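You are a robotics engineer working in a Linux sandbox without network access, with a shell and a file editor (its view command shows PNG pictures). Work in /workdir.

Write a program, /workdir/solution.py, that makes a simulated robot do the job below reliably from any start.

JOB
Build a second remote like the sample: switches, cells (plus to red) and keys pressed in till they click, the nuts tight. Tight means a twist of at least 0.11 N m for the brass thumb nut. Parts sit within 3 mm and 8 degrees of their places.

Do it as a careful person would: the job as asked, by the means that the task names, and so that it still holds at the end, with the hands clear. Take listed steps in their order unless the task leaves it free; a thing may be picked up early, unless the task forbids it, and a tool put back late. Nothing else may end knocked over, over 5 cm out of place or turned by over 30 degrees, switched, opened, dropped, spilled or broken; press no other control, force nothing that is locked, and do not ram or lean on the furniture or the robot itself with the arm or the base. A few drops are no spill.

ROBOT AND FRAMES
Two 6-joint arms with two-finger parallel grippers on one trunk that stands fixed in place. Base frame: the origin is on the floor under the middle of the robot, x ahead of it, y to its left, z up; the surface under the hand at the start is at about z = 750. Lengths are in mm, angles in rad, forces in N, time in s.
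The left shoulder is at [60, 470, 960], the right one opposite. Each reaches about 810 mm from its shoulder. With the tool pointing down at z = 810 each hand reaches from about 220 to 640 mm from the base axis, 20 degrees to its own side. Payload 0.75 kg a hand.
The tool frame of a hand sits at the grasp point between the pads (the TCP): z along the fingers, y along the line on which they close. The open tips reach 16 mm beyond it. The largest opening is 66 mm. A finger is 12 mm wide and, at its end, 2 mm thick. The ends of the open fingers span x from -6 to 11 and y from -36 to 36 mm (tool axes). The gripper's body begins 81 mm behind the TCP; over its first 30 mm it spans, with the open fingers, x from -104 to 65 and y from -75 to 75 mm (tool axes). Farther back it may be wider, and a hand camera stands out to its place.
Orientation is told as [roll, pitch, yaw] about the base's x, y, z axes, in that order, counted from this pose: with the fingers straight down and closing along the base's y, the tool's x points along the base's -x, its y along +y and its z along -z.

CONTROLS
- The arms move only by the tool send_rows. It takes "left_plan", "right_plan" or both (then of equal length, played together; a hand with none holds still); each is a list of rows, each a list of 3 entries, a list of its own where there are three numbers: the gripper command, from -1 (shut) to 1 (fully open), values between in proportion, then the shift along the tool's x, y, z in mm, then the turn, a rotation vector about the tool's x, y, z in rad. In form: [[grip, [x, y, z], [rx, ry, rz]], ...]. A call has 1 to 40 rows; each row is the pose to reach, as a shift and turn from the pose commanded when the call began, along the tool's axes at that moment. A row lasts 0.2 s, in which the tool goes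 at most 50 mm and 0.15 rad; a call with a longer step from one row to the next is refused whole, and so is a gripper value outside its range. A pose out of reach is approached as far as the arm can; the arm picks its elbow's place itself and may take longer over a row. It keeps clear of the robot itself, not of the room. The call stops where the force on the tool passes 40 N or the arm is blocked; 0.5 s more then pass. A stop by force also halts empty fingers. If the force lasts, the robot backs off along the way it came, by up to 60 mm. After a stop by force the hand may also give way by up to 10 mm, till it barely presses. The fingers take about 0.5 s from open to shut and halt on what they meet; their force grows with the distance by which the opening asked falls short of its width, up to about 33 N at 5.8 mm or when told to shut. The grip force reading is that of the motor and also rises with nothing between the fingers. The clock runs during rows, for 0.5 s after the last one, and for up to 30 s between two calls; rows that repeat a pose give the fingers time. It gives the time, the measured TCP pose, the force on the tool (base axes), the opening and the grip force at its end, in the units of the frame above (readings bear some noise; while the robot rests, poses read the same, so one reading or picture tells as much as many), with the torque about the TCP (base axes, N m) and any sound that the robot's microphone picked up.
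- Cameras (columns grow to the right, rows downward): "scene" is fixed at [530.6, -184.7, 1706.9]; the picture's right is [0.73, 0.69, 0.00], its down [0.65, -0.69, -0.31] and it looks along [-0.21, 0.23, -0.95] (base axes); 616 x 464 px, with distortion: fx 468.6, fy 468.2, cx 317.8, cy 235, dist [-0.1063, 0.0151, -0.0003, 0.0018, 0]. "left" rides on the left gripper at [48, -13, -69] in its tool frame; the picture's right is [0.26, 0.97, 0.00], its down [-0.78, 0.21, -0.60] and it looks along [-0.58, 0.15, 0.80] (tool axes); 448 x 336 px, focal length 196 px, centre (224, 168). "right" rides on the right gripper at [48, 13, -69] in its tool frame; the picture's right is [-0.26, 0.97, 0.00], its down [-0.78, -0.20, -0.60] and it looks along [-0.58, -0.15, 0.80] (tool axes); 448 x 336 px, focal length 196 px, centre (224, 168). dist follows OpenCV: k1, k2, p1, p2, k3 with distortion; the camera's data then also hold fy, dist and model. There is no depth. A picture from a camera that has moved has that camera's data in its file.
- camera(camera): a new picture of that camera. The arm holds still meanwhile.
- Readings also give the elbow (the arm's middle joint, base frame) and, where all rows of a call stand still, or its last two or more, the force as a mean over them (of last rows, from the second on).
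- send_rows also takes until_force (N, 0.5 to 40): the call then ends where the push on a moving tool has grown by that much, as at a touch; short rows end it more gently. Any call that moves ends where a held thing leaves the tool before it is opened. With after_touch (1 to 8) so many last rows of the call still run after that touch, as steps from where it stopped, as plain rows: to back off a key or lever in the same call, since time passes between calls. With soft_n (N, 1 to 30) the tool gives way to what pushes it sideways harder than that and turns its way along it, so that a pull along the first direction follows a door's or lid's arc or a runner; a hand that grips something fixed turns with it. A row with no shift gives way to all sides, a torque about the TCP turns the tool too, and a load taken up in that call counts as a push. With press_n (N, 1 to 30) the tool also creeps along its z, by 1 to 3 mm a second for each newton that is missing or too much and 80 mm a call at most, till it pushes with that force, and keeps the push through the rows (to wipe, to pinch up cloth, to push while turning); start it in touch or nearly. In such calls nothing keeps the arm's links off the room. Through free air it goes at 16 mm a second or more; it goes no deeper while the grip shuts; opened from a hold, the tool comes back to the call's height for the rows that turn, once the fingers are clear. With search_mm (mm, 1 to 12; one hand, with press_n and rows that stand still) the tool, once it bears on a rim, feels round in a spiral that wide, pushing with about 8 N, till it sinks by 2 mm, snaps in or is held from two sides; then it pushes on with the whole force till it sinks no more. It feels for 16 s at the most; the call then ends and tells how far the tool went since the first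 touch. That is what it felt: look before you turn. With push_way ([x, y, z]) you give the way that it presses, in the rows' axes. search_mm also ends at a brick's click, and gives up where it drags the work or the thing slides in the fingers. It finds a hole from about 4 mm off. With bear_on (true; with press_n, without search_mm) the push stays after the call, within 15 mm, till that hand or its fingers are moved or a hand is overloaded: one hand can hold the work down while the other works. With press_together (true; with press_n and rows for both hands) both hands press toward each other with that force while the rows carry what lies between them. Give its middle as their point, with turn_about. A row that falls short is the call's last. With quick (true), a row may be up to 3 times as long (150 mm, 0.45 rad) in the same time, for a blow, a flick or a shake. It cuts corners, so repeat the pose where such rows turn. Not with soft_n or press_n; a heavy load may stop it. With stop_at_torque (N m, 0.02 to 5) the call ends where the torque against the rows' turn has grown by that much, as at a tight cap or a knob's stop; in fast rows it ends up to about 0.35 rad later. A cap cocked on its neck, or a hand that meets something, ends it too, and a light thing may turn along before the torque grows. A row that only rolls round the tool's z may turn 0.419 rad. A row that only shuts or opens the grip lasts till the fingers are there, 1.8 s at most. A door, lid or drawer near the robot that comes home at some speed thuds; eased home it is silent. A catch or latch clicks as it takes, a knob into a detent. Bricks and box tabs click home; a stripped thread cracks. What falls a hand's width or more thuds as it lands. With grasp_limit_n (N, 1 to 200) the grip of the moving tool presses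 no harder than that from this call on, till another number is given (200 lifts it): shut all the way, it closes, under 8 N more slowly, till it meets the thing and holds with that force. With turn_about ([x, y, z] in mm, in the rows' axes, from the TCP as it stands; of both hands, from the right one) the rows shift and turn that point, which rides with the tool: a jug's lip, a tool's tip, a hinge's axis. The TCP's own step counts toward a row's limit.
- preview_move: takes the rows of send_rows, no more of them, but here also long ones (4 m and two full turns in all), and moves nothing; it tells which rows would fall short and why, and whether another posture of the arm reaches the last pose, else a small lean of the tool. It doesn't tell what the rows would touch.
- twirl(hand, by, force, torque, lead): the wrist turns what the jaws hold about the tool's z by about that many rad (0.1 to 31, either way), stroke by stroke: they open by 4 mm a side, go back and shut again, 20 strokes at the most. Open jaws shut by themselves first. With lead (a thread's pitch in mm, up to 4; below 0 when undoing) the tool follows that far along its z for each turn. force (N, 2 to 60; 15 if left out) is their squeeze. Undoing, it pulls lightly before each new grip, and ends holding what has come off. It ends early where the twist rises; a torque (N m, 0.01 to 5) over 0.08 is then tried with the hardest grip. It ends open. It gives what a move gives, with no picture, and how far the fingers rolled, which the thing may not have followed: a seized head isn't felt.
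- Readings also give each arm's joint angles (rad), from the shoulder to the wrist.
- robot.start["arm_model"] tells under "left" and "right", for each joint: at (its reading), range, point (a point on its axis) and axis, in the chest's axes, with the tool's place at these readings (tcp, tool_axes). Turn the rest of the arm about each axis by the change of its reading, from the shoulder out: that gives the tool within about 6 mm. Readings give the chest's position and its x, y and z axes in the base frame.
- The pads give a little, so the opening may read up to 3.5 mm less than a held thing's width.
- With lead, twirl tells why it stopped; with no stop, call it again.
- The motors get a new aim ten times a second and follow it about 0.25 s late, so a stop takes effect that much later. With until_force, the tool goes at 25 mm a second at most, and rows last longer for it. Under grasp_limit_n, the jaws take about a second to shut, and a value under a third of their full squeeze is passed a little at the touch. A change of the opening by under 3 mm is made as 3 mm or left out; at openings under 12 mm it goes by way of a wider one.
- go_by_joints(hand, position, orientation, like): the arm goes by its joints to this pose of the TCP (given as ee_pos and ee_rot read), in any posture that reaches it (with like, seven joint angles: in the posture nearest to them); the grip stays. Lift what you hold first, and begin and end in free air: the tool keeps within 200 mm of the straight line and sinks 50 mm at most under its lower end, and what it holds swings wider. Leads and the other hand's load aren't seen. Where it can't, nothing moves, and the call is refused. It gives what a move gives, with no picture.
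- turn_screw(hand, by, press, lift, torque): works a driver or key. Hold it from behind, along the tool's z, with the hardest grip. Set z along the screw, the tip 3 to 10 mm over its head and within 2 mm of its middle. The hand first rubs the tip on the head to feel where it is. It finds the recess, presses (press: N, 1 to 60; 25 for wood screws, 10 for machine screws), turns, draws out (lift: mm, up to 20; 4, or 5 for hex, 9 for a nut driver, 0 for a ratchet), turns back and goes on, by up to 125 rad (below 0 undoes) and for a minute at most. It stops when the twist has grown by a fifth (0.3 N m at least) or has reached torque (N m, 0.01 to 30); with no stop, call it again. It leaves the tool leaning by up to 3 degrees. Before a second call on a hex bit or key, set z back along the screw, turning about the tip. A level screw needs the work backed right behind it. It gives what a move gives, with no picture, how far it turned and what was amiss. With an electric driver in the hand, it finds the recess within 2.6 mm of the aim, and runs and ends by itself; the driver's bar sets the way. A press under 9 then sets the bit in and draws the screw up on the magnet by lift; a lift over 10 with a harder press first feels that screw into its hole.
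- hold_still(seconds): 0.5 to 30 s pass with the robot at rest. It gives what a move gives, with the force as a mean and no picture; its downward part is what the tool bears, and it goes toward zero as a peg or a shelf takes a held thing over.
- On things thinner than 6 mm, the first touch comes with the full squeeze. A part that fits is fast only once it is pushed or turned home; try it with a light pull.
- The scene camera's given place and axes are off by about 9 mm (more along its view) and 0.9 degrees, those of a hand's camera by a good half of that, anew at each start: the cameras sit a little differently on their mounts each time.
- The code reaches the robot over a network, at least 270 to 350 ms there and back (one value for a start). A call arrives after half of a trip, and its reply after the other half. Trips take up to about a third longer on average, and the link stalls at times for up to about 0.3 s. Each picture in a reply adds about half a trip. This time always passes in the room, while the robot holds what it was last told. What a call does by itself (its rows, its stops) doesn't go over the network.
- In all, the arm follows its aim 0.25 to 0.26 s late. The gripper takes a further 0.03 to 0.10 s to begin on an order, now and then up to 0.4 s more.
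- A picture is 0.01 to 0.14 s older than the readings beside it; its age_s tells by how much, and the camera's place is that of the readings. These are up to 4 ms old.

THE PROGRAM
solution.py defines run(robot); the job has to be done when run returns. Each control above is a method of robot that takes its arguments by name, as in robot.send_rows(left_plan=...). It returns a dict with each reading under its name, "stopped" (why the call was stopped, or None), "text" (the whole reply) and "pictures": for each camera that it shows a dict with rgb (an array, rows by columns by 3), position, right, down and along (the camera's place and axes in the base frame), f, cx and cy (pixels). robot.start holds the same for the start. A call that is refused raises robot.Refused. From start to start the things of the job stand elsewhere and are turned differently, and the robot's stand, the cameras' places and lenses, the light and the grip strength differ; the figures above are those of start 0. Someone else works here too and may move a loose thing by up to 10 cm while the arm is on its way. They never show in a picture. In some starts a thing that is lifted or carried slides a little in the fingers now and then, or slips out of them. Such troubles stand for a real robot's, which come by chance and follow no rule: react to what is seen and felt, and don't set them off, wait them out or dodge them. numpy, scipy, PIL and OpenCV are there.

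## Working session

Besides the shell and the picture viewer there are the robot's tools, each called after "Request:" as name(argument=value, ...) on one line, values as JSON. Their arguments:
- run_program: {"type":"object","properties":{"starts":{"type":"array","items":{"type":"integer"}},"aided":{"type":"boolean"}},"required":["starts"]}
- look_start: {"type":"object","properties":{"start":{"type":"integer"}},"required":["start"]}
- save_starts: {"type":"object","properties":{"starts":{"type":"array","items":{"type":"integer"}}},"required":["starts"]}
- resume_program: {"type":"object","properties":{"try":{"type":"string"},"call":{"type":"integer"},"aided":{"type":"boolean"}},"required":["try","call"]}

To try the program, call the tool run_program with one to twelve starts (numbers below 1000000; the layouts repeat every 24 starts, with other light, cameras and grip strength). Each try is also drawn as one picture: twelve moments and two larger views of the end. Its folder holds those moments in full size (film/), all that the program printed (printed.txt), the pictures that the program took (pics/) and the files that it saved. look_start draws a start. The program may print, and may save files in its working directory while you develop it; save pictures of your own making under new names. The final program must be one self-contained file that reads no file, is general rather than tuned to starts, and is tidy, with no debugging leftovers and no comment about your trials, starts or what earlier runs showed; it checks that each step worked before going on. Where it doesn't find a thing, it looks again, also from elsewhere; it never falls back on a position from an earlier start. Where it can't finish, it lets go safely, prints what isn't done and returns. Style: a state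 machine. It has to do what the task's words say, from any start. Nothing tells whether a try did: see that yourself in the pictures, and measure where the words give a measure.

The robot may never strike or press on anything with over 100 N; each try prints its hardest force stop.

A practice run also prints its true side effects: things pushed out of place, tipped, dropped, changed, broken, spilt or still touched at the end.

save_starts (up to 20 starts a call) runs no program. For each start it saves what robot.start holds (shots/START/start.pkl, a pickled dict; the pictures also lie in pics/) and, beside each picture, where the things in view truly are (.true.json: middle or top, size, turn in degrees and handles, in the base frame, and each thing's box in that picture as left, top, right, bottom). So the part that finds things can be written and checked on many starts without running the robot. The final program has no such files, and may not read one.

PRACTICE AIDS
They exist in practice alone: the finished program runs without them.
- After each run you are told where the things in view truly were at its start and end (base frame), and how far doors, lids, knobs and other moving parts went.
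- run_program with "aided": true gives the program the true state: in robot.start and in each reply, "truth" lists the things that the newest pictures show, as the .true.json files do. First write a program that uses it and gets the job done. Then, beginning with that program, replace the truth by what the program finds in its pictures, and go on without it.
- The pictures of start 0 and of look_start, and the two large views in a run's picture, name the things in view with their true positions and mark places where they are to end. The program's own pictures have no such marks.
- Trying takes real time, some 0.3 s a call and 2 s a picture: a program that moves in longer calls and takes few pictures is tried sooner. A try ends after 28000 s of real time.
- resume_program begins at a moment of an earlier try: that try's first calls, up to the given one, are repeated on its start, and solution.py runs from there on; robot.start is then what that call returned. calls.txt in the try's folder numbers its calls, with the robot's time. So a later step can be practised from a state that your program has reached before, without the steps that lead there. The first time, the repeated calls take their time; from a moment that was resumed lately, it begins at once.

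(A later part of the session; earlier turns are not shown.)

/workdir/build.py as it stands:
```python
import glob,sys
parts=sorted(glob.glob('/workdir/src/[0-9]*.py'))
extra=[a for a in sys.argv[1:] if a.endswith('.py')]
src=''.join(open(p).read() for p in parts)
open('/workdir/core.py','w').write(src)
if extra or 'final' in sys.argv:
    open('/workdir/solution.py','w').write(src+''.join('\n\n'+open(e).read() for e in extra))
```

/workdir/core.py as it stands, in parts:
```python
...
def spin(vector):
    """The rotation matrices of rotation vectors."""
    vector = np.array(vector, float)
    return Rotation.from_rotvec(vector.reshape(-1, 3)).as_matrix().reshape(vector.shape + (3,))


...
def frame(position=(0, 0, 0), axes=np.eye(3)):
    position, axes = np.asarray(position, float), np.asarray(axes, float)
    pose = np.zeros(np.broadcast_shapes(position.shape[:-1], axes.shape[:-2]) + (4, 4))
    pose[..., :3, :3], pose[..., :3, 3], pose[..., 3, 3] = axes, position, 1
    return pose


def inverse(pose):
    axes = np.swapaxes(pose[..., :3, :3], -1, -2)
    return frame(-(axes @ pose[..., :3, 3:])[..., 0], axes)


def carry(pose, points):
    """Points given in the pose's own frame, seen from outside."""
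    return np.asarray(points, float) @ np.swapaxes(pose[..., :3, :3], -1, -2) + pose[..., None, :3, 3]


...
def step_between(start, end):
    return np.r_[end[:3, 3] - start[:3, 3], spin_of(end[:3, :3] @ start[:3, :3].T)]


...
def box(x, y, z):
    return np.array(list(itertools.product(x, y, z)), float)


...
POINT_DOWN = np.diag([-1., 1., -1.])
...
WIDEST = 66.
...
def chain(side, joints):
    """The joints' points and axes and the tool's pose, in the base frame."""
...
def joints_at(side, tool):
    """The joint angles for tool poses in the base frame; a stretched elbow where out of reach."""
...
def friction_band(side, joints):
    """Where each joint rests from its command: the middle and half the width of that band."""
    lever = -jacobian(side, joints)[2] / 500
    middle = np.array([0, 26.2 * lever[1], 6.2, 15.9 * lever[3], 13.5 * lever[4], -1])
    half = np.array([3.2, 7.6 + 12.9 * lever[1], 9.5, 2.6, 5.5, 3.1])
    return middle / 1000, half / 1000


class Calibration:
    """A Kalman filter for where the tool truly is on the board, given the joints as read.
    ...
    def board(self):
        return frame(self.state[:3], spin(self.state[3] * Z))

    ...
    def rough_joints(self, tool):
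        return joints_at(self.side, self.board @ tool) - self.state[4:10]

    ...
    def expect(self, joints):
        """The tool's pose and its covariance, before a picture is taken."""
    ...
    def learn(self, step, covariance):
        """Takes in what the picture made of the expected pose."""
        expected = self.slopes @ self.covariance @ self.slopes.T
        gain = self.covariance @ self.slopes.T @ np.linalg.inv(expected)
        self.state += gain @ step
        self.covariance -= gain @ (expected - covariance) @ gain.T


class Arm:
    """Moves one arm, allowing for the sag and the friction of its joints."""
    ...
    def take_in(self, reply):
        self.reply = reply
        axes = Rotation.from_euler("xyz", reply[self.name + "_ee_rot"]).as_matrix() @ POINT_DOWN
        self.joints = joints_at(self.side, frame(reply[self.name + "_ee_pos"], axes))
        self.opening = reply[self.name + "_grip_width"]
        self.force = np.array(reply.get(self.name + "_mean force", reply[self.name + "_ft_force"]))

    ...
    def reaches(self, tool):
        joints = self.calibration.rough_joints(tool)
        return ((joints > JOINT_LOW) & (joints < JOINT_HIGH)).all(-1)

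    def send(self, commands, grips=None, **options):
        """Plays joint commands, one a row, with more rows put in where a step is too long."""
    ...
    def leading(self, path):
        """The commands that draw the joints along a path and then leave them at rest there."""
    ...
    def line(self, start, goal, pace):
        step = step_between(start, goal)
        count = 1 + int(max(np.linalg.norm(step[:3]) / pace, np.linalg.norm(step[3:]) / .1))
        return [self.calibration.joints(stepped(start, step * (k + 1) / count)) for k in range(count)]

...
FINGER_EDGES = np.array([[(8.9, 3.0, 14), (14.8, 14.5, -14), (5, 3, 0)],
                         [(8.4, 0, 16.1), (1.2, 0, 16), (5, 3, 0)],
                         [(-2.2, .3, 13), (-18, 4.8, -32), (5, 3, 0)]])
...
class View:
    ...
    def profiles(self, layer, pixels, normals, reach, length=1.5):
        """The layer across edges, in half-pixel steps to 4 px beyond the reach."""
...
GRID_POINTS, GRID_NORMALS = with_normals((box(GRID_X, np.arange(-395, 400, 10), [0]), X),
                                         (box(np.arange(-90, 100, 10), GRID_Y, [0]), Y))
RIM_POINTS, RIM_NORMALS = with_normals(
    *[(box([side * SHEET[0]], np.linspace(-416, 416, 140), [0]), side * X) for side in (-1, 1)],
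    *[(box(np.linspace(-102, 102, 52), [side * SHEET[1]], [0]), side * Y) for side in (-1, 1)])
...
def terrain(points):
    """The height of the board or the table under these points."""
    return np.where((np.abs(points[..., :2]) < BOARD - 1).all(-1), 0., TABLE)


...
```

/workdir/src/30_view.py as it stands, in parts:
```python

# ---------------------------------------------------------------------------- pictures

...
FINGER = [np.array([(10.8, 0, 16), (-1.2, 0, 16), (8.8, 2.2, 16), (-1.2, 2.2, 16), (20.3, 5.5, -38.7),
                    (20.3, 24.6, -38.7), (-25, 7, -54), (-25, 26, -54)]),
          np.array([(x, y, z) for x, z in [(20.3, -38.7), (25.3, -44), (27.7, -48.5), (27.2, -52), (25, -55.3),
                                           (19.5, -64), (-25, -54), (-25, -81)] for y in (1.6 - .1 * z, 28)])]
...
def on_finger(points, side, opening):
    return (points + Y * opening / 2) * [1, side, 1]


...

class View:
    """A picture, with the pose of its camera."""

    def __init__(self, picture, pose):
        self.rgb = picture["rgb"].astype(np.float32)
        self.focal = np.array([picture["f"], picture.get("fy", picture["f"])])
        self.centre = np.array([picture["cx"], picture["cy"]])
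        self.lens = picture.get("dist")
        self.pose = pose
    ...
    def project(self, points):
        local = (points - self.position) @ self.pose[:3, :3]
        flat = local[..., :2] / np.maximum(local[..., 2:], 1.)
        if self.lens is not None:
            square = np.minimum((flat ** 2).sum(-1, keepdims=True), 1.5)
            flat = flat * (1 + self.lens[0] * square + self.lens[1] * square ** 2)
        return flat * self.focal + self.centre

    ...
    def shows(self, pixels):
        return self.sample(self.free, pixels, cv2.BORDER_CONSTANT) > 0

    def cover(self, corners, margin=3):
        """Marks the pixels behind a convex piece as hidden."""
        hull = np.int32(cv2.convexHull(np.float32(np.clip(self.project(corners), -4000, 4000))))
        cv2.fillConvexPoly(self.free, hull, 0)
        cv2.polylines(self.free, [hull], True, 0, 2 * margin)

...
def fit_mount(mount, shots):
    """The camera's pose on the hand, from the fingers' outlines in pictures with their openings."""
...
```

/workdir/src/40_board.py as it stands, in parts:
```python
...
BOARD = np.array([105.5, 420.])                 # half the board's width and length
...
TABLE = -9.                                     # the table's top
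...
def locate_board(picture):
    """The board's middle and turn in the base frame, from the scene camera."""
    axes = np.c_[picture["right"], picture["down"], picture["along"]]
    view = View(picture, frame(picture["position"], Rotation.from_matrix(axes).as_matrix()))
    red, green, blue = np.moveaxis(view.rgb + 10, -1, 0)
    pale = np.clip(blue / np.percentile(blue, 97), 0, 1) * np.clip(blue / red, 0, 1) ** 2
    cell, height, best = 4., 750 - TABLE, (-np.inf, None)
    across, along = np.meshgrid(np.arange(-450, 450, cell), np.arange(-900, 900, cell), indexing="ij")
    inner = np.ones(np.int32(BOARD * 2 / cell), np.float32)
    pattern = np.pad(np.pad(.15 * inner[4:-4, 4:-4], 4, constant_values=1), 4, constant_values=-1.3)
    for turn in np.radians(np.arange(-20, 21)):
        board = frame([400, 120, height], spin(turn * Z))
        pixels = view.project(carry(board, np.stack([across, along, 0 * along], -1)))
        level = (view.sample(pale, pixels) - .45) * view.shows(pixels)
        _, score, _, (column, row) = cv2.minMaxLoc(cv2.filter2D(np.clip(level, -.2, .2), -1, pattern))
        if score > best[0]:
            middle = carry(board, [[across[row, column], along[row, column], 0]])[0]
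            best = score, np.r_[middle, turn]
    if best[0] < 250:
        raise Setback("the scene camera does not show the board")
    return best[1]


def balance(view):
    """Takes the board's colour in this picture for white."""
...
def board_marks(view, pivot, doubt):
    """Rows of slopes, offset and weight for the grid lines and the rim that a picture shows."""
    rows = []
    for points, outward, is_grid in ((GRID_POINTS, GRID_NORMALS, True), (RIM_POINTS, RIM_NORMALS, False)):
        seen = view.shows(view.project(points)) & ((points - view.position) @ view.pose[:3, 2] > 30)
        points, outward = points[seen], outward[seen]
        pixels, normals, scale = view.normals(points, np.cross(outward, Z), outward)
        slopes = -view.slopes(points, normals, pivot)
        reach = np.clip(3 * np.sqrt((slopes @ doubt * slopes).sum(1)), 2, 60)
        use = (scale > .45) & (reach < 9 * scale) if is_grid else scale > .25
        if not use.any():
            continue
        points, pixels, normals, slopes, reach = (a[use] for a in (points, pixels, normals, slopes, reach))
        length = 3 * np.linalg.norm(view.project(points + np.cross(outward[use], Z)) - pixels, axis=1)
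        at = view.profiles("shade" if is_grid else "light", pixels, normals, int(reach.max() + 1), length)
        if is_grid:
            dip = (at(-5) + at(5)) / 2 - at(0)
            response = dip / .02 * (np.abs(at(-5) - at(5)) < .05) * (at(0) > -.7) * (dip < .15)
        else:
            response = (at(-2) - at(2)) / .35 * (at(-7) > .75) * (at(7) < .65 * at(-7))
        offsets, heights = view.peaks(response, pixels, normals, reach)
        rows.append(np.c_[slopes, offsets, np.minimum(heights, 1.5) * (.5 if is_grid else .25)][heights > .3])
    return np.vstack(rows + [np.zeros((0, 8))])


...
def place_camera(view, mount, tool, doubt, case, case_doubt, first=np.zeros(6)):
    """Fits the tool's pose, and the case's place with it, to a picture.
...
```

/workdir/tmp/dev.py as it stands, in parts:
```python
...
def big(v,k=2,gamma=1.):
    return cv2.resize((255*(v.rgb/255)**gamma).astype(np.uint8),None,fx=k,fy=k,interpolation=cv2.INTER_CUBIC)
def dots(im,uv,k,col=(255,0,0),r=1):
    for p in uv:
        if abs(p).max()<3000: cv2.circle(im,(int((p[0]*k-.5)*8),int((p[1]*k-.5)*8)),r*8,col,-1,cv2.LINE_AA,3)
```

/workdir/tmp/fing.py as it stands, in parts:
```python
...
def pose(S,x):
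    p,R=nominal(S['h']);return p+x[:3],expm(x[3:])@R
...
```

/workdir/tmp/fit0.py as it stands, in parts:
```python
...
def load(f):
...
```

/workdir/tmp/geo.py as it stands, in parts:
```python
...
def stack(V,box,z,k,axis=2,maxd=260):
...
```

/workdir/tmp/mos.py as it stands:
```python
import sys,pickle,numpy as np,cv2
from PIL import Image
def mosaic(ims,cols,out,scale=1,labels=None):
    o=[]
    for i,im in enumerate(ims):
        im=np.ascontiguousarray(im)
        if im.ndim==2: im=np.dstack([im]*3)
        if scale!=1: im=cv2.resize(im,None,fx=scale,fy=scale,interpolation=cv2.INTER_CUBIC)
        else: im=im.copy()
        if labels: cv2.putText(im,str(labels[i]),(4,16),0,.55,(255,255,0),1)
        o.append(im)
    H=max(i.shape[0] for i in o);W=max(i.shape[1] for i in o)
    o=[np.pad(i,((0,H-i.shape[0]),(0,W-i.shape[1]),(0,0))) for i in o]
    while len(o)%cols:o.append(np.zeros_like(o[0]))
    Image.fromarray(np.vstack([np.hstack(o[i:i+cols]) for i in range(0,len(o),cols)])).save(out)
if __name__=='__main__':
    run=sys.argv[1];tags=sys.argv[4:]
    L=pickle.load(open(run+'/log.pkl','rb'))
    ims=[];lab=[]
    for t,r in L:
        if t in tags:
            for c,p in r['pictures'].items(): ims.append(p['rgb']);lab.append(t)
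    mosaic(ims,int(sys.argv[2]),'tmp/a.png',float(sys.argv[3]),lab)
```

View /workdir/tmp/a.png

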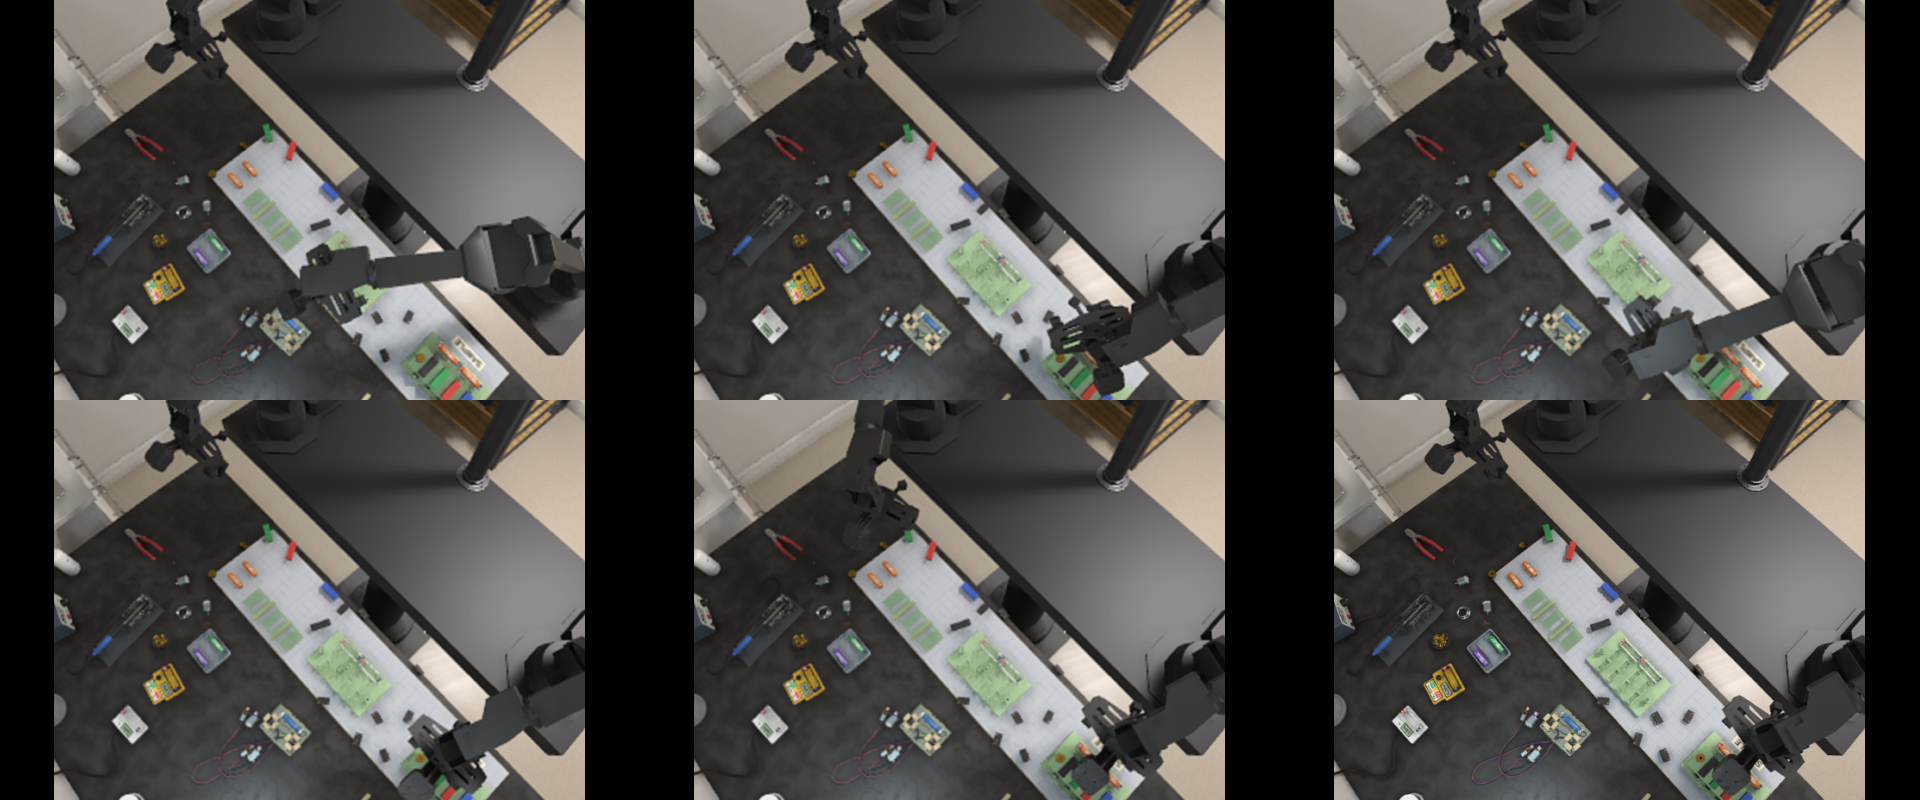

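```bash
cd /workdir; cat > src/60_hand.py <<'E'


# ---------------------------------------------------------------------------- room to move

FINGER_LEVELS = np.array([16, 13, 10, 6, 2, -3, -9, -16, -24, -33])
HAND_BODY = np.vstack([box(np.linspace(-104, 65, 12), np.linspace(-75, 75, 11), [-81]),
                       box((36, 60), (-25, 0, 25), [-62]), box((-25, 0, 28), (-58, -44, -30, -15, 15, 30, 44, 58), [-48])])
CLUTTER = 35.                                   # the height allowed for whatever lies well off the board


def finger_points(opening):
    """Points on the lower parts of both fingers, in the tool frame."""
    back = 16. - FINGER_LEVELS[:, None, None]
    share, outer = np.linspace(0, 1, 4)[:, None], np.array([0., 1.])
    x = (-1.2 - .35 * back) * (1 - share) + (10.8 + .18 * back) * share
    y = opening / 2 + .1 * back + outer * (2.2 + .31 * back)
    points = np.stack(np.broadcast_arrays(x, y, 16 - back), -1).reshape(-1, 3)
    return np.vstack([points, points * [1, -1, 1]])


class Relief:
    """The height of the table and of all that stands on it, in cells of 1 mm."""
    CORNER = np.array([-330, -640])

    def __init__(self, pieces):
        cells = np.moveaxis(np.indices(-2 * self.CORNER), 0, -1) + self.CORNER
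        self.height = terrain(cells).astype(np.float32)
        self.height[(cells[..., 0] > BOARD[0] + 55) | (np.abs(cells[..., 1]) > BOARD[1] + 55)] = CLUTTER
        self.height[cells[..., 0] < -BOARD[0] - 55] = TABLE
        for corners in sorted(pieces, key=lambda corners: corners[:, 2].max()):
            hull = cv2.convexHull(np.int32(8 * (corners[:, :2] - self.CORNER))[:, ::-1].copy())
            piece = cv2.fillConvexPoly(np.zeros(self.height.shape, np.uint8), hull, 1, shift=3) > 0
            self.height[piece] = np.maximum(self.height[piece], corners[:, 2].max())
        self.widened = {}

    def gaps(self, points, margin):
        """How high the points are over everything within a margin of them."""
        if margin not in self.widened:
            disc = cv2.getStructuringElement(cv2.MORPH_ELLIPSE, (2 * margin + 1, 2 * margin + 1))
            self.widened[margin] = cv2.dilate(self.height, disc)
        cells = np.clip(np.rint(points[..., :2]).astype(int) - self.CORNER, 0, -2 * self.CORNER - 1)
        return points[..., 2] - self.widened[margin][cells[..., 0], cells[..., 1]]

    def room(self, tools, opening, margin=1):
        """By how much the hand could sink from these poses before it is too near to something."""
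        return np.minimum(self.gaps(carry(tools, finger_points(opening)), margin).min(-1) - 1,
                          self.gaps(carry(tools, HAND_BODY), 11 + margin).min(-1) - 7)


# ---------------------------------------------------------------------------- a hand with its camera

def picture_pose(picture):
    axes = np.c_[picture["right"], picture["down"], picture["along"]]
    return frame(picture["position"], Rotation.from_matrix(axes).as_matrix())


def tool_axes(yaw, lean):
    """Pointing down, with the camera's side raised by the lean and the whole turned by the yaw."""
    return spin(np.multiply.outer(yaw, Z)) @ spin(np.multiply.outer(lean, Y)) @ POINT_DOWN


class Hand(Arm):
    """An arm that knows from its camera's pictures where it is on the board."""
    LEVEL_VIEW = .64                            # the lean at which the camera looks straight down

    def __init__(self, robot, name, board):
        super().__init__(robot, name)
        self.calibration = Calibration(self.side, board, [15, 25, 3, .025])
        self.read_mount = inverse(chain(self.side, self.joints)[2]) @ picture_pose(robot.start["pictures"][name])
        self.load = np.zeros((0, 3))            # the corners of the part that it holds, in the tool frame

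    def travel(self, goal, relief, grip=None, headroom=18.):
        """Goes to a pose by turning the joints evenly, rising over what is in the way."""
        start = self.tool
        tools = np.array([self.calibration.tool(joints)
                          for joints in np.linspace(self.joints, self.calibration.joints(goal), 40)])
        room = relief.room(tools, max(self.grip, grip or 0), 10)
        if len(self.load):
            room = np.minimum(room, relief.gaps(carry(tools, self.load), 10).min(-1))
        level = (tools[:, 2, 3] + headroom - room)[room < headroom].max(initial=-np.inf)
        tools[:, 2, 3] = np.maximum(tools[:, 2, 3], level)
        steps = np.array([step_between(*pair) for pair in zip(tools, tools[1:])])
        progress = np.cumsum(np.maximum(np.linalg.norm(steps[:, :3], axis=1) / 40,
                                        np.linalg.norm(steps[:, 3:], axis=1) / .12))
        path = [self.calibration.joints(tool) for tool in tools[1:][np.diff(np.ceil(progress), append=1e9) > 0]]
        if level > start[2, 3] + 2:
            rise = self.line(start, tools[0], 25)
            path = rise + rise[-1:] + path
        if level > goal[2, 3] + 2:
            path += path[-1:] + self.line(tools[-1], goal, 20)
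        self.send(self.leading(path), grip)

    def snap(self):
        picture = self.robot.camera(camera=self.name)["pictures"][self.name]
        self.joints = joints_at(self.side, picture_pose(picture) @ inverse(self.read_mount))
        return picture, self.joints, self.grip if not len(self.load) else self.opening

    def blinkered(self, picture, pose, opening):
        """A view in which what the fingers hide is marked."""
        view = View(picture, self.mount)
        for piece, side in itertools.product(FINGER, (-1, 1)):
            view.cover(on_finger(piece, side, opening))
        view.pose = pose
        return view

    def place(self, shot, case=None, firsts=(np.zeros(6),)):
        """Turns a picture into a view with a true pose, and learns from it about the arm and the case."""
        picture, joints, opening = shot
        tool, doubt = self.calibration.expect(joints)
        view = self.blinkered(picture, tool @ self.mount, opening)
        if len(self.load):
            view.cover(carry(tool, self.load), 6)
        view.sound = balance(view)
        known = (case.pose, case.doubt) if case else (None, np.eye(3))
        step, covariance, agreeing = max((place_camera(view, self.mount, tool, doubt, *known, first) for first in firsts),
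                                         key=lambda fit: fit[2])
        view.sound &= agreeing >= 40
        view.agreeing, view.step = agreeing, step
        if view.sound:
            self.calibration.learn(step[:6], covariance[:6, :6])
        view.pose = self.calibration.tool(joints) @ self.mount
        balance(view)
        return view

    def look(self, case=None):
        return self.place(self.snap(), case)

    def camera_at(self, places, axes):
        """The tool poses that put the camera at these places."""
        return frame(places - axes @ self.mount[:3, 3], axes)

    def effort(self, tools):
        """A measure of how far the joints have to turn to these poses; infinite if out of reach."""
        turns = np.abs(self.calibration.rough_joints(tools) - self.joints) * [2, 2, 2, 1, 1, .6]
        return np.where(self.reaches(tools), turns.max(-1), np.inf)

    def sees(self, tools, points):
        """For each tool pose, which of the points the camera shows clear of the open fingers."""
        view = self.blinkered(self.robot.start["pictures"][self.name], np.eye(4), WIDEST)
        view.free = cv2.erode(view.free, np.ones((25, 25)), borderValue=0)
        return view.shows(view.project(carry(inverse(tools @ self.mount), points)))

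    def calibrate(self, relief):
        """Finds the camera's place on the hand and the hand's place over its own end of the board."""
        shots = []
        for along, opening in ((345, 66), (290, 50), (220, 36), (160, 66), (110, 24)):
            leans = np.tile(self.LEVEL_VIEW - np.arange(4) * .1, 2)
            yaws = np.repeat([0, np.pi], 4) - .3 * self.side
            tools = self.camera_at(np.c_[-50 * np.cos(yaws), np.full(8, along * self.side), np.full(8, 205)],
                                   tool_axes(yaws, leans))
            effort = self.effort(tools) - 20 * leans
            if np.isfinite(effort.min()):
                self.travel(tools[effort.argmin()], relief, opening, 40)
                shots.append(self.snap())
        self.shots = shots
        self.mount = fit_mount(self.mount, [(View(picture, self.mount), opening) for picture, _, opening in shots])
        firsts = np.pad(box((-20, 0, 20), (-40, -20, 0, 20, 40), [0]), ((0, 0), (0, 3)))
        return [self.place(shots[0], None, firsts)] + [self.place(shot) for shot in shots[1:]]
E
sed -i 's/    axes = np.c_\[picture\["right"\], picture\["down"\], picture\["along"\]\]\n    view = View(picture, frame.*//' src/40_board.py
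python3 - <<'E'
import re
p='/workdir/src/40_board.py';s=open(p).read()
s=s.replace('''    axes = np.c_[picture["right"], picture["down"], picture["along"]]
    view = View(picture, frame(picture["position"], Rotation.from_matrix(axes).as_matrix()))
''','''    view = View(picture, picture_pose(picture))
''')
open(p,'w').write(s)
p='/workdir/src/60_hand.py';s=open(p).read()
blk='''def picture_pose(picture):
    axes = np.c_[picture["right"], picture["down"], picture["along"]]
    return frame(picture["position"], Rotation.from_matrix(axes).as_matrix())


'''
s=s.replace(blk,'');open(p,'w').write(s)
p='/workdir/src/30_view.py';s=open(p).read()
s=s.replace('class View:',blk+'class View:');open(p,'w').write(s)
E
python3 build.py; cat > tmp/t5.py <<'E'
from dev import *
class R_:pass
for k in range(0,24):
    r=R_();r.start=pickle.load(open(f'shots/{k}/start.pkl','rb'))
    b=locate_board(r.start['pictures']['scene'])
    import json
    T=[t for c in('scene','left','right') for t in json.load(open(f'shots/{k}/pics/000_{c}.true.json'))['things'] if 'plate' in t['name']]
    P=np.array(T[0]['centre'])+[-60,220,-11] if T else b[:3]*np.nan
    out=[]
    for n in('left','right'):
        H=Hand(r,n,b)
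        for along in(345,290,220,160,110):
            leans = np.tile(H.LEVEL_VIEW - np.arange(4) * .1, 2)
            yaws = np.repeat([0, np.pi], 4) - .3 * H.side
            tools = H.camera_at(np.c_[-50 * np.cos(yaws), np.full(8, along * H.side), np.full(8, 205)],tool_axes(yaws, leans))
            e=H.effort(tools)-20*leans
            out.append(str(e.argmin()) if np.isfinite(e.min()) else '-')
    print(k,P,b[:3]-P,round(b[3],3),''.join(out))
print((tools@H.mount)[0])
E
OMP_NUM_THREADS=1 python3 tmp/t5.py
```

```text
0 [374. 150. 759.] [-28.41  -6.95   0.  ] 0.017 0000000004
1 [324. 100. 759.] [-21.92  14.29   0.  ] 0.017 0000000004
2 [374.  50. 759.] [-4. 14.  0.] 0.0 0000000044
3 [474. 250. 759.] [8. 2. 0.] 0.0 00000444--
4 [424.  50. 759.] [-4.89  6.32  0.  ] 0.017 0000000444
5 [374. 100. 759.] [ 4. -4.  0.] 0.0 0000000004
6 [324. 100. 759.] [  2.57 -13.29   0.  ] 0.017 0000000000
7 [374. 250. 759.] [28. -6.  0.] 0.0 000000444-
8 [424. 100. 759.] [-2.  0.  0.] 0.0 0000000044
9 [324. 100. 759.] [10.  4.  0.] 0.0 0000000044
10 [474. 100. 759.] [ 4. 24.  0.] 0.0 0000000444
11 [374. 100. 759.] [-8. -8.  0.] 0.0 0000000004
12 [424. 100. 759.] [ 18. -16.   0.] 0.0 0000000044
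13 [374. 150. 759.] [12. -6.  0.] 0.0 0000000044
14 [374. 250. 759.] [-9.83 -5.36  0.  ] -0.017 000000044-
15 [374. 100. 759.] [-8.  0.  0.] 0.0 0000000004
16 [424. 200. 759.] [  2. -12.   0.] 0.0 000000044-
17 [374.  50. 759.] [16.  2.  0.] 0.0 0000000044
18 [424. 100. 759.] [-1.32  0.78  0.  ] 0.035 0000000044
19 [374.  50. 759.] [ 0. 10.  0.] 0.0 0000000044
20 [324. 250. 759.] [ 6. -6.  0.] 0.0 000000044-
21 [374. 150. 759.] [ 0. -2.  0.] 0.0 0000000044
22 [424.  50. 759.] [21.09 17.21  0.  ] -0.017 0000000444
23 [424. 200. 759.] [ -6. -20.   0.] 0.0 0000000444
[[  -0.09    1.      0.03  -47.77]
 [   0.98    0.09   -0.15 -110.  ]
 [  -0.15    0.02   -0.99  205.  ]
 [   0.      0.      0.      1.  ]]
```

```bash
cd /workdir; sed -i 's/- .3 \* self.side/- .21 * self.side/' src/60_hand.py; cat >> src/60_hand.py <<'E'

    def park(self, relief):
        """Draws back to its own side, out of the other arm's way."""
        joints = np.array([0, -.1, 1.55, 0, 1.7, 0])
        self.travel(self.calibration.tool(joints), relief, headroom=40)


def survey_plan(hands, spots, wanted, height, chance):
    """For each hand, tool poses from which every spot is seen that many times."""
    low, high = spots.min(0) - 20, spots.max(0) + 20
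    places = np.c_[chance.uniform(low[:2], high[:2], (2500, 2)), np.full(2500, height)]
    axes = tool_axes(chance.uniform(-np.pi, np.pi, 2500), chance.uniform(-.1, .6, 2500))
    options = [(hand, tools[hand.reaches(tools)]) for hand in hands for tools in [hand.camera_at(places, axes)]]
    owners = np.concatenate([[hand.name] * len(tools) for hand, tools in options])
    tools = np.concatenate([tools for _, tools in options])
    cameras = np.concatenate([(tools @ hand.mount)[:, :3, 3] for hand, tools in options])
    seen = np.concatenate([hand.sees(tools, spots) for hand, tools in options])
    seen &= np.linalg.norm(cameras[:, None] - spots, axis=-1) < 1.28 * height
    need, chosen = np.full(len(spots), float(wanted)), []
    while (gain := seen @ np.maximum(need, 0) ** 2).max() > .012 * len(spots):
        chosen.append(gain.argmax())
        need -= seen[chosen[-1]]
        seen[np.linalg.norm(cameras - cameras[chosen[-1]], axis=1) < 30] = False
    return {hand: tools[chosen][owners[chosen] == hand.name] for hand in hands}
E
python3 build.py; cat > tmp/t6.py <<'E'
from dev import *
class R_:pass
spots=box(np.linspace(-135,140,12),np.linspace(-445,330,32),[0])
for k in (0,3,20):
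    r=R_();r.start=pickle.load(open(f'shots/{k}/start.pkl','rb'))
    b=locate_board(r.start['pictures']['scene'])
    hands=[Hand(r,n,b) for n in('left','right')]
    t0=time.time();P=survey_plan(hands,spots,3,185,np.random.default_rng(0));print(time.time()-t0)
    c=0
    for h,T in P.items():
        print(h.name,len(T));c=c+(h.sees(T,spots)&(np.linalg.norm((T@h.mount)[:,None,:3,3]-spots,axis=-1)<237)).sum(0)
    print('\n'.join(''.join(map(str,row)) for row in c.reshape(12,-1)))
t0=time.time();R=Relief([box((-150,150),(-460,460),[62])]);print(time.time()-t0);print(R.room(T,66,10));print(time.time()-t0)
for h in hands: print(chain(h.side,np.array([0, -.1, 1.55, 0, 1.7, 0]))[2])
E
OMP_NUM_THREADS=1 python3 tmp/t6.py
```

```text
0.1254713535308838
left 16
right 11
33433334353333333333232334333222
45444544454433445455454455434543
35434655345333444544755555545533
45455764435533444445565554555533
35557864544454344334243466555533
45577743553545444435333454435433
34555333453445444454434464434543
35553334344565534443444554453433
35544323433456545433343345553443
34434555635544454344433344444443
23433355555444456453343335544543
23332334554333343233323333333432
0.06881546974182129
left 21
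right 7
23334323353444443333332333333322
34445544554454443445434444434343
34334555433634433343233444354343
45333443545656754364444544455533
45445454544544443553453444567543
45465544665656555555445445544563
43555434654655564454444444533663
43454534655555655554354345444554
44334543443456554464454344555553
55454454444444344444554345555554
34445354344444455543455336455553
34443343343333454332333334333331
0.09067606925964355
left 20
right 8
33444434353334333332233432333332
34455543454344455445334454433343
34433444433434335555553453443344
44544544333424555454453443344434
45653343343343544443454334554343
45554345543345444544443435444454
44455355755444464543423455544554
44343557645343655643434344553444
34445357754344456454434335665444
44545467654343336555553334564444
33334356554333335554343335344444
33333343333333344333333334333332
0.0064849853515625
[23.66 23.55 23.56 27.33 25.1  27.45 23.72 35.65]
0.07725358009338379
[[  -1.      0.     -0.01  385.43]
 [   0.      1.      0.    470.  ]
 [   0.01    0.     -1.   1100.6 ]
 [   0.      0.      0.      1.  ]]
[[  -1.      0.     -0.01  385.43]
 [   0.      1.      0.   -470.  ]
 [   0.01    0.     -1.   1100.6 ]
 [   0.      0.      0.      1.  ]]
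```

```bash
cd /workdir; mkdir -p exp; cat > exp/spy.py <<'E'
import pickle, traceback, time
np.set_printoptions(precision=2, suppress=True, linewidth=200)
class Spy:
    """Logs every call."""
    def __init__(s, robot):
        s._r = robot; s.start = robot.start; s.Refused = robot.Refused; s.log = [('start', {}, robot.start)]; s.n = 0
    def __getattr__(s, name):
        f = getattr(s._r, name)
        def g(**kw):
            r = f(**kw); s.n += 1
            s.log.append((name, kw, r)); return r
        return g
    def note(s, tag, data): s.log.append(('note', tag, data))
    def dump(s): pickle.dump(s.log, open('log.pkl', 'wb'))
def run(robot):
    spy = Spy(robot)
    try: main(spy)
    except Exception: print(traceback.format_exc()[-1500:])
    finally: spy.dump()
E
cat > exp/e1.py <<'E'
def main(robot):
    board = locate_board(robot.start['pictures']['scene'])
    hands = [Hand(robot, n, board) for n in ('left', 'right')]
    relief = Relief([box((-150, 150), (-460, 460), [62])])
    hands[1].park(relief)
    for h in hands:
        vs = h.calibrate(relief)
        robot.note('calib', (h.name, h.mount, h.shots))
        print(h.name, 'mount', h.mount[:3, 3], [v.agreeing for v in vs], vs[0].step[:3], vs[-1].step[:3], h.calibration.state[:4])
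        h.park(relief)
    spots = box(np.linspace(-135, 140, 12), np.linspace(-445, 400, 35), [0])
    for h, tools in survey_plan(hands, spots, 3, 185, np.random.default_rng(0)).items():
        tools = list(tools); out = []
        while tools:
            goal = tools.pop(h.effort(np.array(tools)).argmin())
            h.travel(goal, relief, 66)
            miss = h.miss(goal)
            shot = h.snap(); v = h.place(shot)
            robot.note('view', (h.name, shot, v.pose, v.agreeing, goal, miss))
            out.append(np.r_[miss, v.step[:3], v.agreeing])
        out = np.array(out)
        print(h.name, len(out), 'miss', out[:, :3].mean(0), out[:, :3].std(0), 'step', np.abs(out[:, 3:6]).mean(0), np.abs(out[:, 3:6]).max(0), 'agree', out[:, 6].min(), h.reply['t'])
        h.park(relief)
    robot.note('state', [(h.name, h.mount, h.calibration.__dict__, h.command) for h in hands])
E
python3 build.py exp/spy.py exp/e1.py
```

```text
(no output)
```

Request:
run_program(starts=[24,27,44], aided=true)

```text
start 24: the program ran to its end; ended at 192 s after 87 calls; force stops 0; side effects: none; picture: runs/007_start24/film.png
truly, at the start (base frame, mm): clear key plate middle [434.0, -70.0, 770.0], turned -90.0 degrees; key switch middle [286.0, 24.0, 764.0], turned 84.0 degrees; key switch middle [255.0, 68.0, 755.0], turned 164.0 degrees; key switch middle [472.0, 275.0, 764.0], turned 28.0 degrees; key switch middle [350.0, 320.0, 764.0], turned -63.0 degrees; key switch middle [473.0, 160.0, 764.0], turned -38.0 degrees; key switch middle [450.0, 343.0, 764.0], turned -15.0 degrees; key switch middle [253.0, 259.0, 759.0], turned 174.0 degrees; key switch middle [407.0, 272.0, 764.0], turned 160.0 degrees; orange cell middle [439.0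, -215.0, 766.0], turned -90.0 degrees; orange cell middle [391.0, -215.0, 766.0], turned -90.0 degrees; brass thumb nut middle [361.0, -282.0, 760.0], turned -1.0 degrees; brass thumb nut middle [472.0, -267.0, 766.0], turned -160.0 degrees; blue rocker key middle [279.0, -30.0, 768.0], turned 1.0 degrees; red rocker key middle [279.0, -181.0, 768.0], turned -55.0 degrees; green rocker key middle [291.0, -262.0, 768.0], turned 156.0 degrees
truly, at the end (base frame, mm): clear key plate middle [434.0, -70.0, 770.0], turned -90.0 degrees; key switch middle [286.0, 24.0, 764.0], turned 84.0 degrees; key switch middle [255.0, 68.0, 755.0], turned 164.0 degrees; key switch middle [472.0, 275.0, 764.0], turned 28.0 degrees; key switch middle [350.0, 320.0, 764.0], turned -63.0 degrees; key switch middle [473.0, 160.0, 764.0], turned -38.0 degrees; key switch middle [450.0, 343.0, 764.0], turned -15.0 degrees; key switch middle [253.0, 259.0, 759.0], turned 174.0 degrees; key switch middle [407.0, 272.0, 764.0], turned 160.0 degrees; orange cell middle [439.0, -215.0, 766.0], turned -90.0 degrees; orange cell middle [391.0, -215.0, 766.0], turned -90.0 degrees; brass thumb nut middle [361.0, -282.0, 760.0], turned -1.0 degrees; brass thumb nut middle [472.0, -267.0, 766.0], turned -160.0 degrees; blue rocker key middle [279.0, -30.0, 768.0], turned 1.0 degrees; red rocker key middle [279.0, -181.0, 768.0], turned -55.0 degrees; green rocker key middle [291.0, -262.0, 768.0], turned 156.0 degrees
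left mount [ 49.19 -12.07 -67.66] [np.int64(190), np.int64(205), np.int64(236), np.int64(364), np.int64(323)] [29.11  7.15  1.32] [0.01 0.27 0.11] [373.6  153.29 759.9    0.01]
right mount [ 44.72  10.1  -57.42] [np.int64(270), np.int64(280), np.int64(304), np.int64(310), np.int64(201)] [28.74  5.79  0.53] [-0.28 -0.42  0.28] [376.11 148.88 759.97  -0.01]
left 17 miss [-0.   -1.05  1.83] [1.06 1.02 1.56] step [0.64 0.74 0.38] [1.79 1.57 0.91] agree 69.0 129.4
right 12 miss [0.71 0.53 2.17] [1.4  0.72 1.9 ] step [0.3  0.5  0.28] [0.82 1.26 0.73] agree 216.0 186.7

start 27: the program ran to its end; ended at 185 s after 81 calls; force stops 0; side effects: none; picture: runs/007_start27/film.png
truly, at the start (base frame, mm): clear key plate middle [534.0, 30.0, 770.0], turned -90.0 degrees; key switch middle [607.0, 227.0, 755.0], turned 171.0 degrees; key switch middle [373.0, 164.0, 764.0], turned 154.0 degrees; key switch middle [487.0, 377.0, 764.0], turned 113.0 degrees; key switch middle [374.0, 281.0, 764.0], turned 179.0 degrees; key switch middle [368.0, 464.0, 764.0], turned 178.0 degrees; key switch middle [379.0, 370.0, 764.0], turned -159.0 degrees; key switch middle [430.0, 377.0, 764.0], turned 175.0 degrees; key switch middle [395.0, 509.0, 764.0], turned 173.0 degrees; orange cell middle [539.0, -115.0, 766.0], turned -90.0 degrees; orange cell middle [491.0, -115.0, 766.0], turned -90.0 degrees; brass thumb nut middle [591.0, -160.0, 757.0], turned -125.0 degrees; brass thumb nut middle [381.0, -76.0, 766.0], turned 85.0 degrees; blue rocker key middle [399.0, 72.0, 768.0], turned 33.0 degrees; red rocker key middle [451.0, 93.0, 768.0], turned -170.0 degrees; green rocker key middle [439.0, -89.0, 768.0], turned 71.0 degrees
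truly, at the end (base frame, mm): clear key plate middle [534.0, 30.0, 770.0], turned -90.0 degrees; key switch middle [607.0, 227.0, 755.0], turned 171.0 degrees; key switch middle [373.0, 164.0, 764.0], turned 154.0 degrees; key switch middle [487.0, 377.0, 764.0], turned 113.0 degrees; key switch middle [374.0, 281.0, 764.0], turned 179.0 degrees; key switch middle [368.0, 464.0, 764.0], turned 178.0 degrees; key switch middle [379.0, 370.0, 764.0], turned -159.0 degrees; key switch middle [430.0, 377.0, 764.0], turned 175.0 degrees; key switch middle [395.0, 509.0, 764.0], turned 173.0 degrees; orange cell middle [539.0, -115.0, 766.0], turned -90.0 degrees; orange cell middle [491.0, -115.0, 766.0], turned -90.0 degrees; brass thumb nut middle [591.0, -160.0, 757.0], turned -125.0 degrees; brass thumb nut middle [381.0, -76.0, 766.0], turned 85.0 degrees; blue rocker key middle [399.0, 72.0, 768.0], turned 33.0 degrees; red rocker key middle [451.0, 93.0, 768.0], turned -170.0 degrees; green rocker key middle [439.0, -89.0, 768.0], turned 71.0 degrees
left mount [ 43.68 -13.29 -63.22] [np.int64(108), np.int64(164), np.int64(258), np.int64(370), np.int64(218)] [ 3.48 -3.47 -5.67] [ 0.2  -0.17  0.25] [475.55 242.89 759.54  -0.01]
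right mount [ 40.04  11.8  -69.19] [np.int64(376), np.int64(354)] [ 3.84  6.77 -0.5 ] [-0.05 -0.    0.32] [479.41 240.2  759.31  -0.01]
left 22 miss [ 1.04 -0.33  2.64] [1.02 0.58 1.68] step [0.76 0.77 0.71] [2.44 2.03 1.7 ] agree 145.0 140.6
right 7 miss [-0.2   0.58  2.43] [0.68 0.49 1.33] step [0.36 0.27 0.61] [0.8  0.69 1.29] agree 204.0 178.5

start 44: the program ran to its end; ended at 204 s after 86 calls; force stops 0; side effects: none; picture: runs/007_start44/film.png
truly, at the start (base frame, mm): clear key plate middle [384.0, 30.0, 770.0], turned -90.0 degrees; key switch middle [449.0, 163.0, 755.0], turned 100.0 degrees; key switch middle [413.0, 283.0, 764.0], turned -161.0 degrees; key switch middle [350.0, 418.0, 764.0], turned 19.0 degrees; key switch middle [213.0, 521.0, 761.0], turned -180.0 degrees; key switch middle [444.0, 237.0, 759.0], turned -7.0 degrees; key switch middle [442.0, 327.0, 760.0], turned 0.0 degrees; key switch middle [255.0, 253.0, 764.0], turned 150.0 degrees; key switch middle [446.0, 439.0, 755.0], turned -169.0 degrees; orange cell middle [389.0, -115.0, 766.0], turned -90.0 degrees; orange cell middle [341.0, -115.0, 766.0], turned -90.0 degrees; brass thumb nut middle [226.0, -148.0, 766.0], turned 84.0 degrees; brass thumb nut middle [301.0, -180.0, 760.0], turned -178.0 degrees; blue rocker key middle [451.0, -104.0, 758.0], turned -62.0 degrees; red rocker key middle [270.0, 18.0, 768.0], turned 93.0 degrees; green rocker key middle [318.0, -39.0, 768.0], turned 44.0 degrees
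truly, at the end (base frame, mm): clear key plate middle [384.0, 30.0, 770.0], turned -90.0 degrees; key switch middle [449.0, 163.0, 755.0], turned 100.0 degrees; key switch middle [413.0, 283.0, 764.0], turned -161.0 degrees; key switch middle [350.0, 418.0, 764.0], turned 19.0 degrees; key switch middle [213.0, 521.0, 761.0], turned -180.0 degrees; key switch middle [444.0, 237.0, 759.0], turned -7.0 degrees; key switch middle [442.0, 327.0, 760.0], turned 0.0 degrees; key switch middle [255.0, 253.0, 764.0], turned 150.0 degrees; key switch middle [446.0, 439.0, 755.0], turned -169.0 degrees; orange cell middle [389.0, -115.0, 766.0], turned -90.0 degrees; orange cell middle [341.0, -115.0, 766.0], turned -90.0 degrees; brass thumb nut middle [226.0, -148.0, 766.0], turned 84.0 degrees; brass thumb nut middle [301.0, -180.0, 760.0], turned -178.0 degrees; blue rocker key middle [451.0, -104.0, 758.0], turned -62.0 degrees; red rocker key middle [270.0, 18.0, 768.0], turned 93.0 degrees; green rocker key middle [318.0, -39.0, 768.0], turned 44.0 degrees
left mount [ 47.18 -10.48 -62.13] [np.int64(105), np.int64(96), np.int64(139), np.int64(261), np.int64(228)] [-21.94   5.11  -1.99] [ 0.07 -0.17 -0.03] [321.15 247.44 758.81  -0.  ]
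right mount [ 44.53  12.97 -69.64] [np.int64(140), np.int64(120), np.int64(1), np.int64(80)] [23.52  8.11  0.64] [12.28 -2.86 -0.05] [280.86 242.82 759.8    0.  ]
left 22 miss [-0.64  3.17  2.02] [3.2  5.49 1.66] step [0.58 0.55 0.34] [2.51 1.45 0.67] agree 39.0 143.4
right 7 miss [1.37 1.2  3.89] [0.53 0.69 1.78] step [1.79 1.14 0.45] [4.26 2.14 0.91] agree 15.0 198.7
```

```bash
cd /workdir; cat >> tmp/dev.py <<'E'
def load(run): return pickle.load(open(glob.glob(f'runs/{run}*/log.pkl')[0] if not run.startswith('runs') else run+'/log.pkl','rb'))
def notes(L,tag): return [d for k,t,d in L if k=='note' and t==tag]
class Dummy:
    def __init__(s,L): s.start=L[0][2]
def draw_board(v,k=1.5,g=.8):
    im=big(v,k,g)
    for P,c in((GRID_POINTS,(255,0,0)),(RIM_POINTS,(0,255,0))):
        P=P[(P-v.position)@v.pose[:3,2]>20];uv=v.project(P);dots(im,uv[v.shows(uv)],k,c)
    return im
E
cat > tmp/t7.py <<'E'
from dev import *
ims=[]
for run,hn in(('007_start44','right'),('007_start24','right')):
    L=load(run);b=locate_board(L[0][2]['pictures']['scene'])
    for n,m,shots in notes(L,'calib'):
        if n!=hn: continue
        H=Hand(Dummy(L),n,b);H.mount=m
        firsts = np.pad(box((-20, 0, 20), (-40, -20, 0, 20, 40), [0]), ((0, 0), (0, 3)))
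        for i,s in enumerate(shots[:4]):
            v=H.place(s,None,firsts) if i==0 else H.place(s)
            im=draw_board(v,1.)
            w=View(s[0],m)
            for side in(-1,1):
                for a,b_,_ in on_finger(FINGER_EDGES,side,s[2]): dots(im,w.project(np.linspace(a,b_,8)),1.,(255,255,0))
            ims.append(im)
mosaic(ims,4,'tmp/a.png')
E
OMP_NUM_THREADS=1 python3 tmp/t7.py
```

```text
(no output)
```

View /workdir/tmp/a.png

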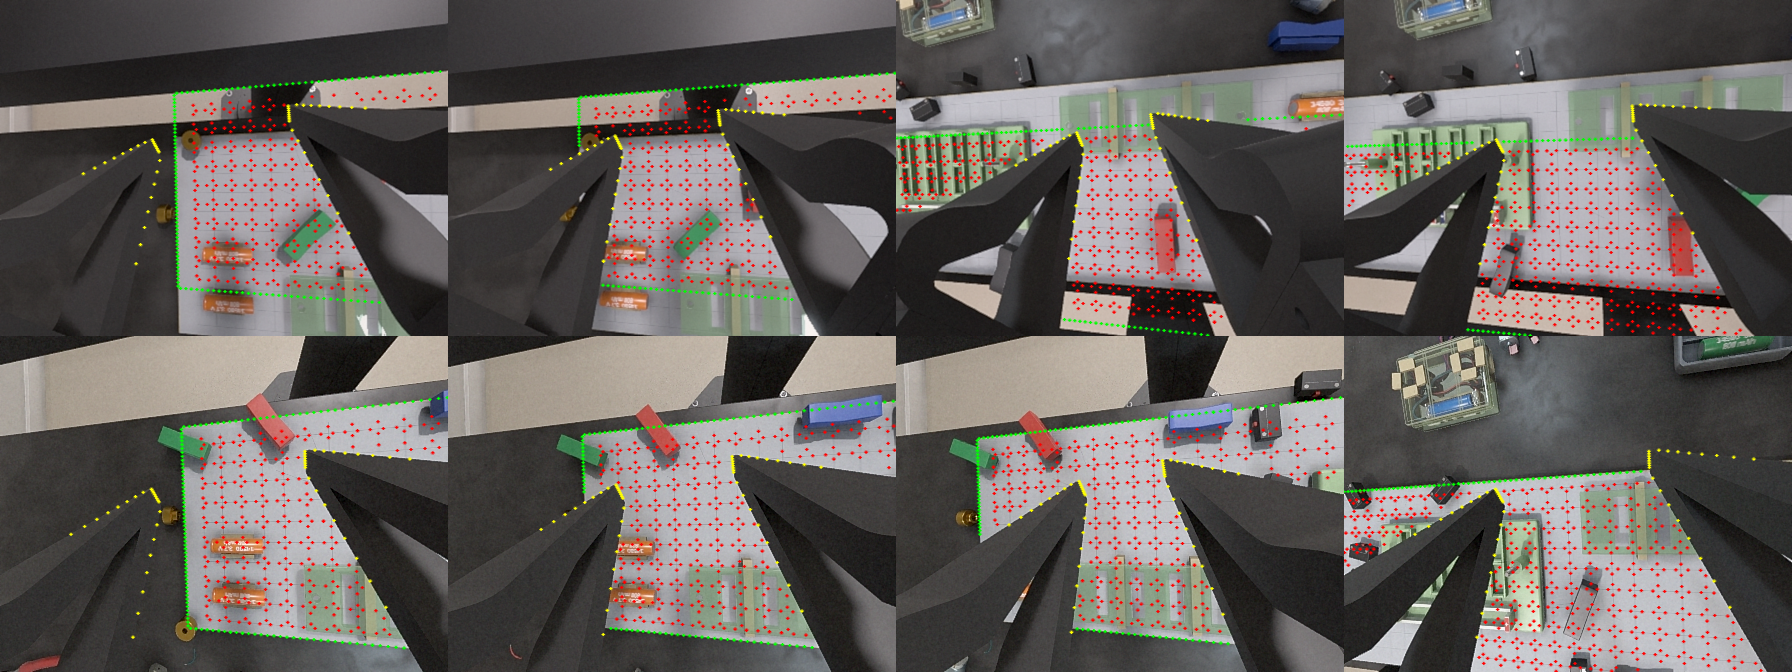

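```bash
cd /workdir; python3 - <<'E'
p='/workdir/src/40_board.py';s=open(p).read()
s=s.replace('''            response = (at(-2) - at(2)) / .35 * (at(-7) > .75) * (at(7) < .65 * at(-7))
''','''            tint = view.profiles("yellow", pixels, normals, int(reach.max() + 1), length)(-7)
            response = (at(-2) - at(2)) / .35 * (at(-7) > .75) * (at(7) < .65 * at(-7)) * (np.abs(tint) < .12)
''')
open(p,'w').write(s)
p='/workdir/src/60_hand.py';s=open(p).read()
s=s.replace("box((-20, 0, 20), (-40, -20, 0, 20, 40), [0])","box(np.arange(-50, 51, 20), np.arange(-50, 51, 20), [0])")
open(p,'w').write(s)
E
python3 build.py; cat > tmp/t8.py <<'E'
from dev import *
for run in('007_start44','007_start24','007_start27'):
    L=load(run);b=locate_board(L[0][2]['pictures']['scene'])
    for n,m,shots in notes(L,'calib'):
        H=Hand(Dummy(L),n,b);H.mount=m
        firsts = np.pad(box(np.arange(-50, 51, 20), np.arange(-50, 51, 20), [0]), ((0, 0), (0, 3)))
        t0=time.time();vs=[H.place(s,None,firsts) if i==0 else H.place(s) for i,s in enumerate(shots)]
        print(run,n,[int(v.agreeing) for v in vs],H.calibration.state[:4],time.time()-t0)
    # joint residuals
    for n in('left','right'):
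        A=Arm(Dummy(L),n);cmd=A.command;rows=[]
        for k,kw,r in L:
            if k=='send_rows' and n+'_plan' in kw:
                P=[cmd@frame(x[1],spin(x[2])) for x in kw[n+'_plan']];cmd=P[-1]
                A.take_in(r);Q=joints_at(A.side,np.array(P))
                if len(Q)<4: continue
                mid,half=friction_band(A.side,A.joints)
                rows.append(np.r_[(A.joints-Q[-1]-mid)*1000,(Q[-2]-Q[-1])/half])
        rows=np.array(rows);e,d=rows[:,:6],rows[:,6:]
        print(n,'up  ',np.array([e[d[:,j]>.8,j].mean() for j in range(6)]),np.array([e[d[:,j]>.8,j].std() for j in range(6)]))
        print(n,'down',np.array([e[d[:,j]<-.8,j].mean() for j in range(6)]),np.array([e[d[:,j]<-.8,j].std() for j in range(6)]))
E
OMP_NUM_THREADS=1 python3 tmp/t8.py
```

```text
007_start44 left [125, 94, 138, 262, 230] [321.28 247.46 758.8   -0.  ] 0.6416583061218262
007_start44 right [109, 210, 308, 402] [313.76 254.43 759.73   0.01] 0.7223496437072754
left up   [ 7.01  9.22 -4.69 -1.03 -2.71  7.66] [15.18  9.34 12.04  7.05 13.1  15.01]
left down [12.52  9.92 -2.1   4.42  2.2  17.83] [20.27  9.8  21.42 13.95 11.26 21.74]
right up   [2.62 6.95 0.7  1.65 2.18 0.33] [4.53 5.73 3.72 4.71 2.46 4.46]
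right down [ 1.85  7.34  2.28 -1.46 -0.9   1.67] [4.65 3.87 4.81 7.15 4.7  4.91]
007_start24 left [165, 203, 237, 364, 326] [374.31 153.73 759.92   0.01] 0.7352116107940674
007_start24 right [270, 280, 302, 308, 204] [376.08 148.89 759.98  -0.01] 1.133361577987671
left up   [-0.03  6.69  0.25 -3.18  1.58  3.64] [2.92 3.35 4.86 4.06 2.7  3.18]
left down [ 2.17  3.59 -3.17 -4.9  -0.3   1.32] [3.27 4.29 3.84 2.81 2.12 5.27]
right up   [ 0.8   5.12  2.21 -1.6   1.94  0.28] [2.59 7.76 7.06 3.14 5.14 4.63]
right down [ 0.77  2.94  0.46  0.47 -0.35  2.38] [ 3.42  4.21 10.02  1.65  4.89  2.69]
007_start27 left [158, 162, 259, 372, 218] [476.23 243.28 759.43  -0.01] 0.761721134185791
007_start27 right [374, 354] [479.42 240.2  759.31  -0.01] 1.0376508235931396
left up   [ 0.87  5.98  4.88 -2.3   2.55  1.94] [1.8  3.31 3.97 4.34 3.62 3.75]
left down [ 0.76  3.02 -1.54 -1.79 -1.75 -0.  ] [1.59 4.   5.19 4.44 2.88 4.4 ]
right up   [ 1.4  11.85 -0.61 -3.5   5.59 -0.09] [0.9  6.65 2.78 3.41 5.92 4.1 ]
right down [  3.08   2.43 -10.14  -6.3   -1.59   2.09] [4.24 2.3  8.9  3.46 1.73 4.12]
```

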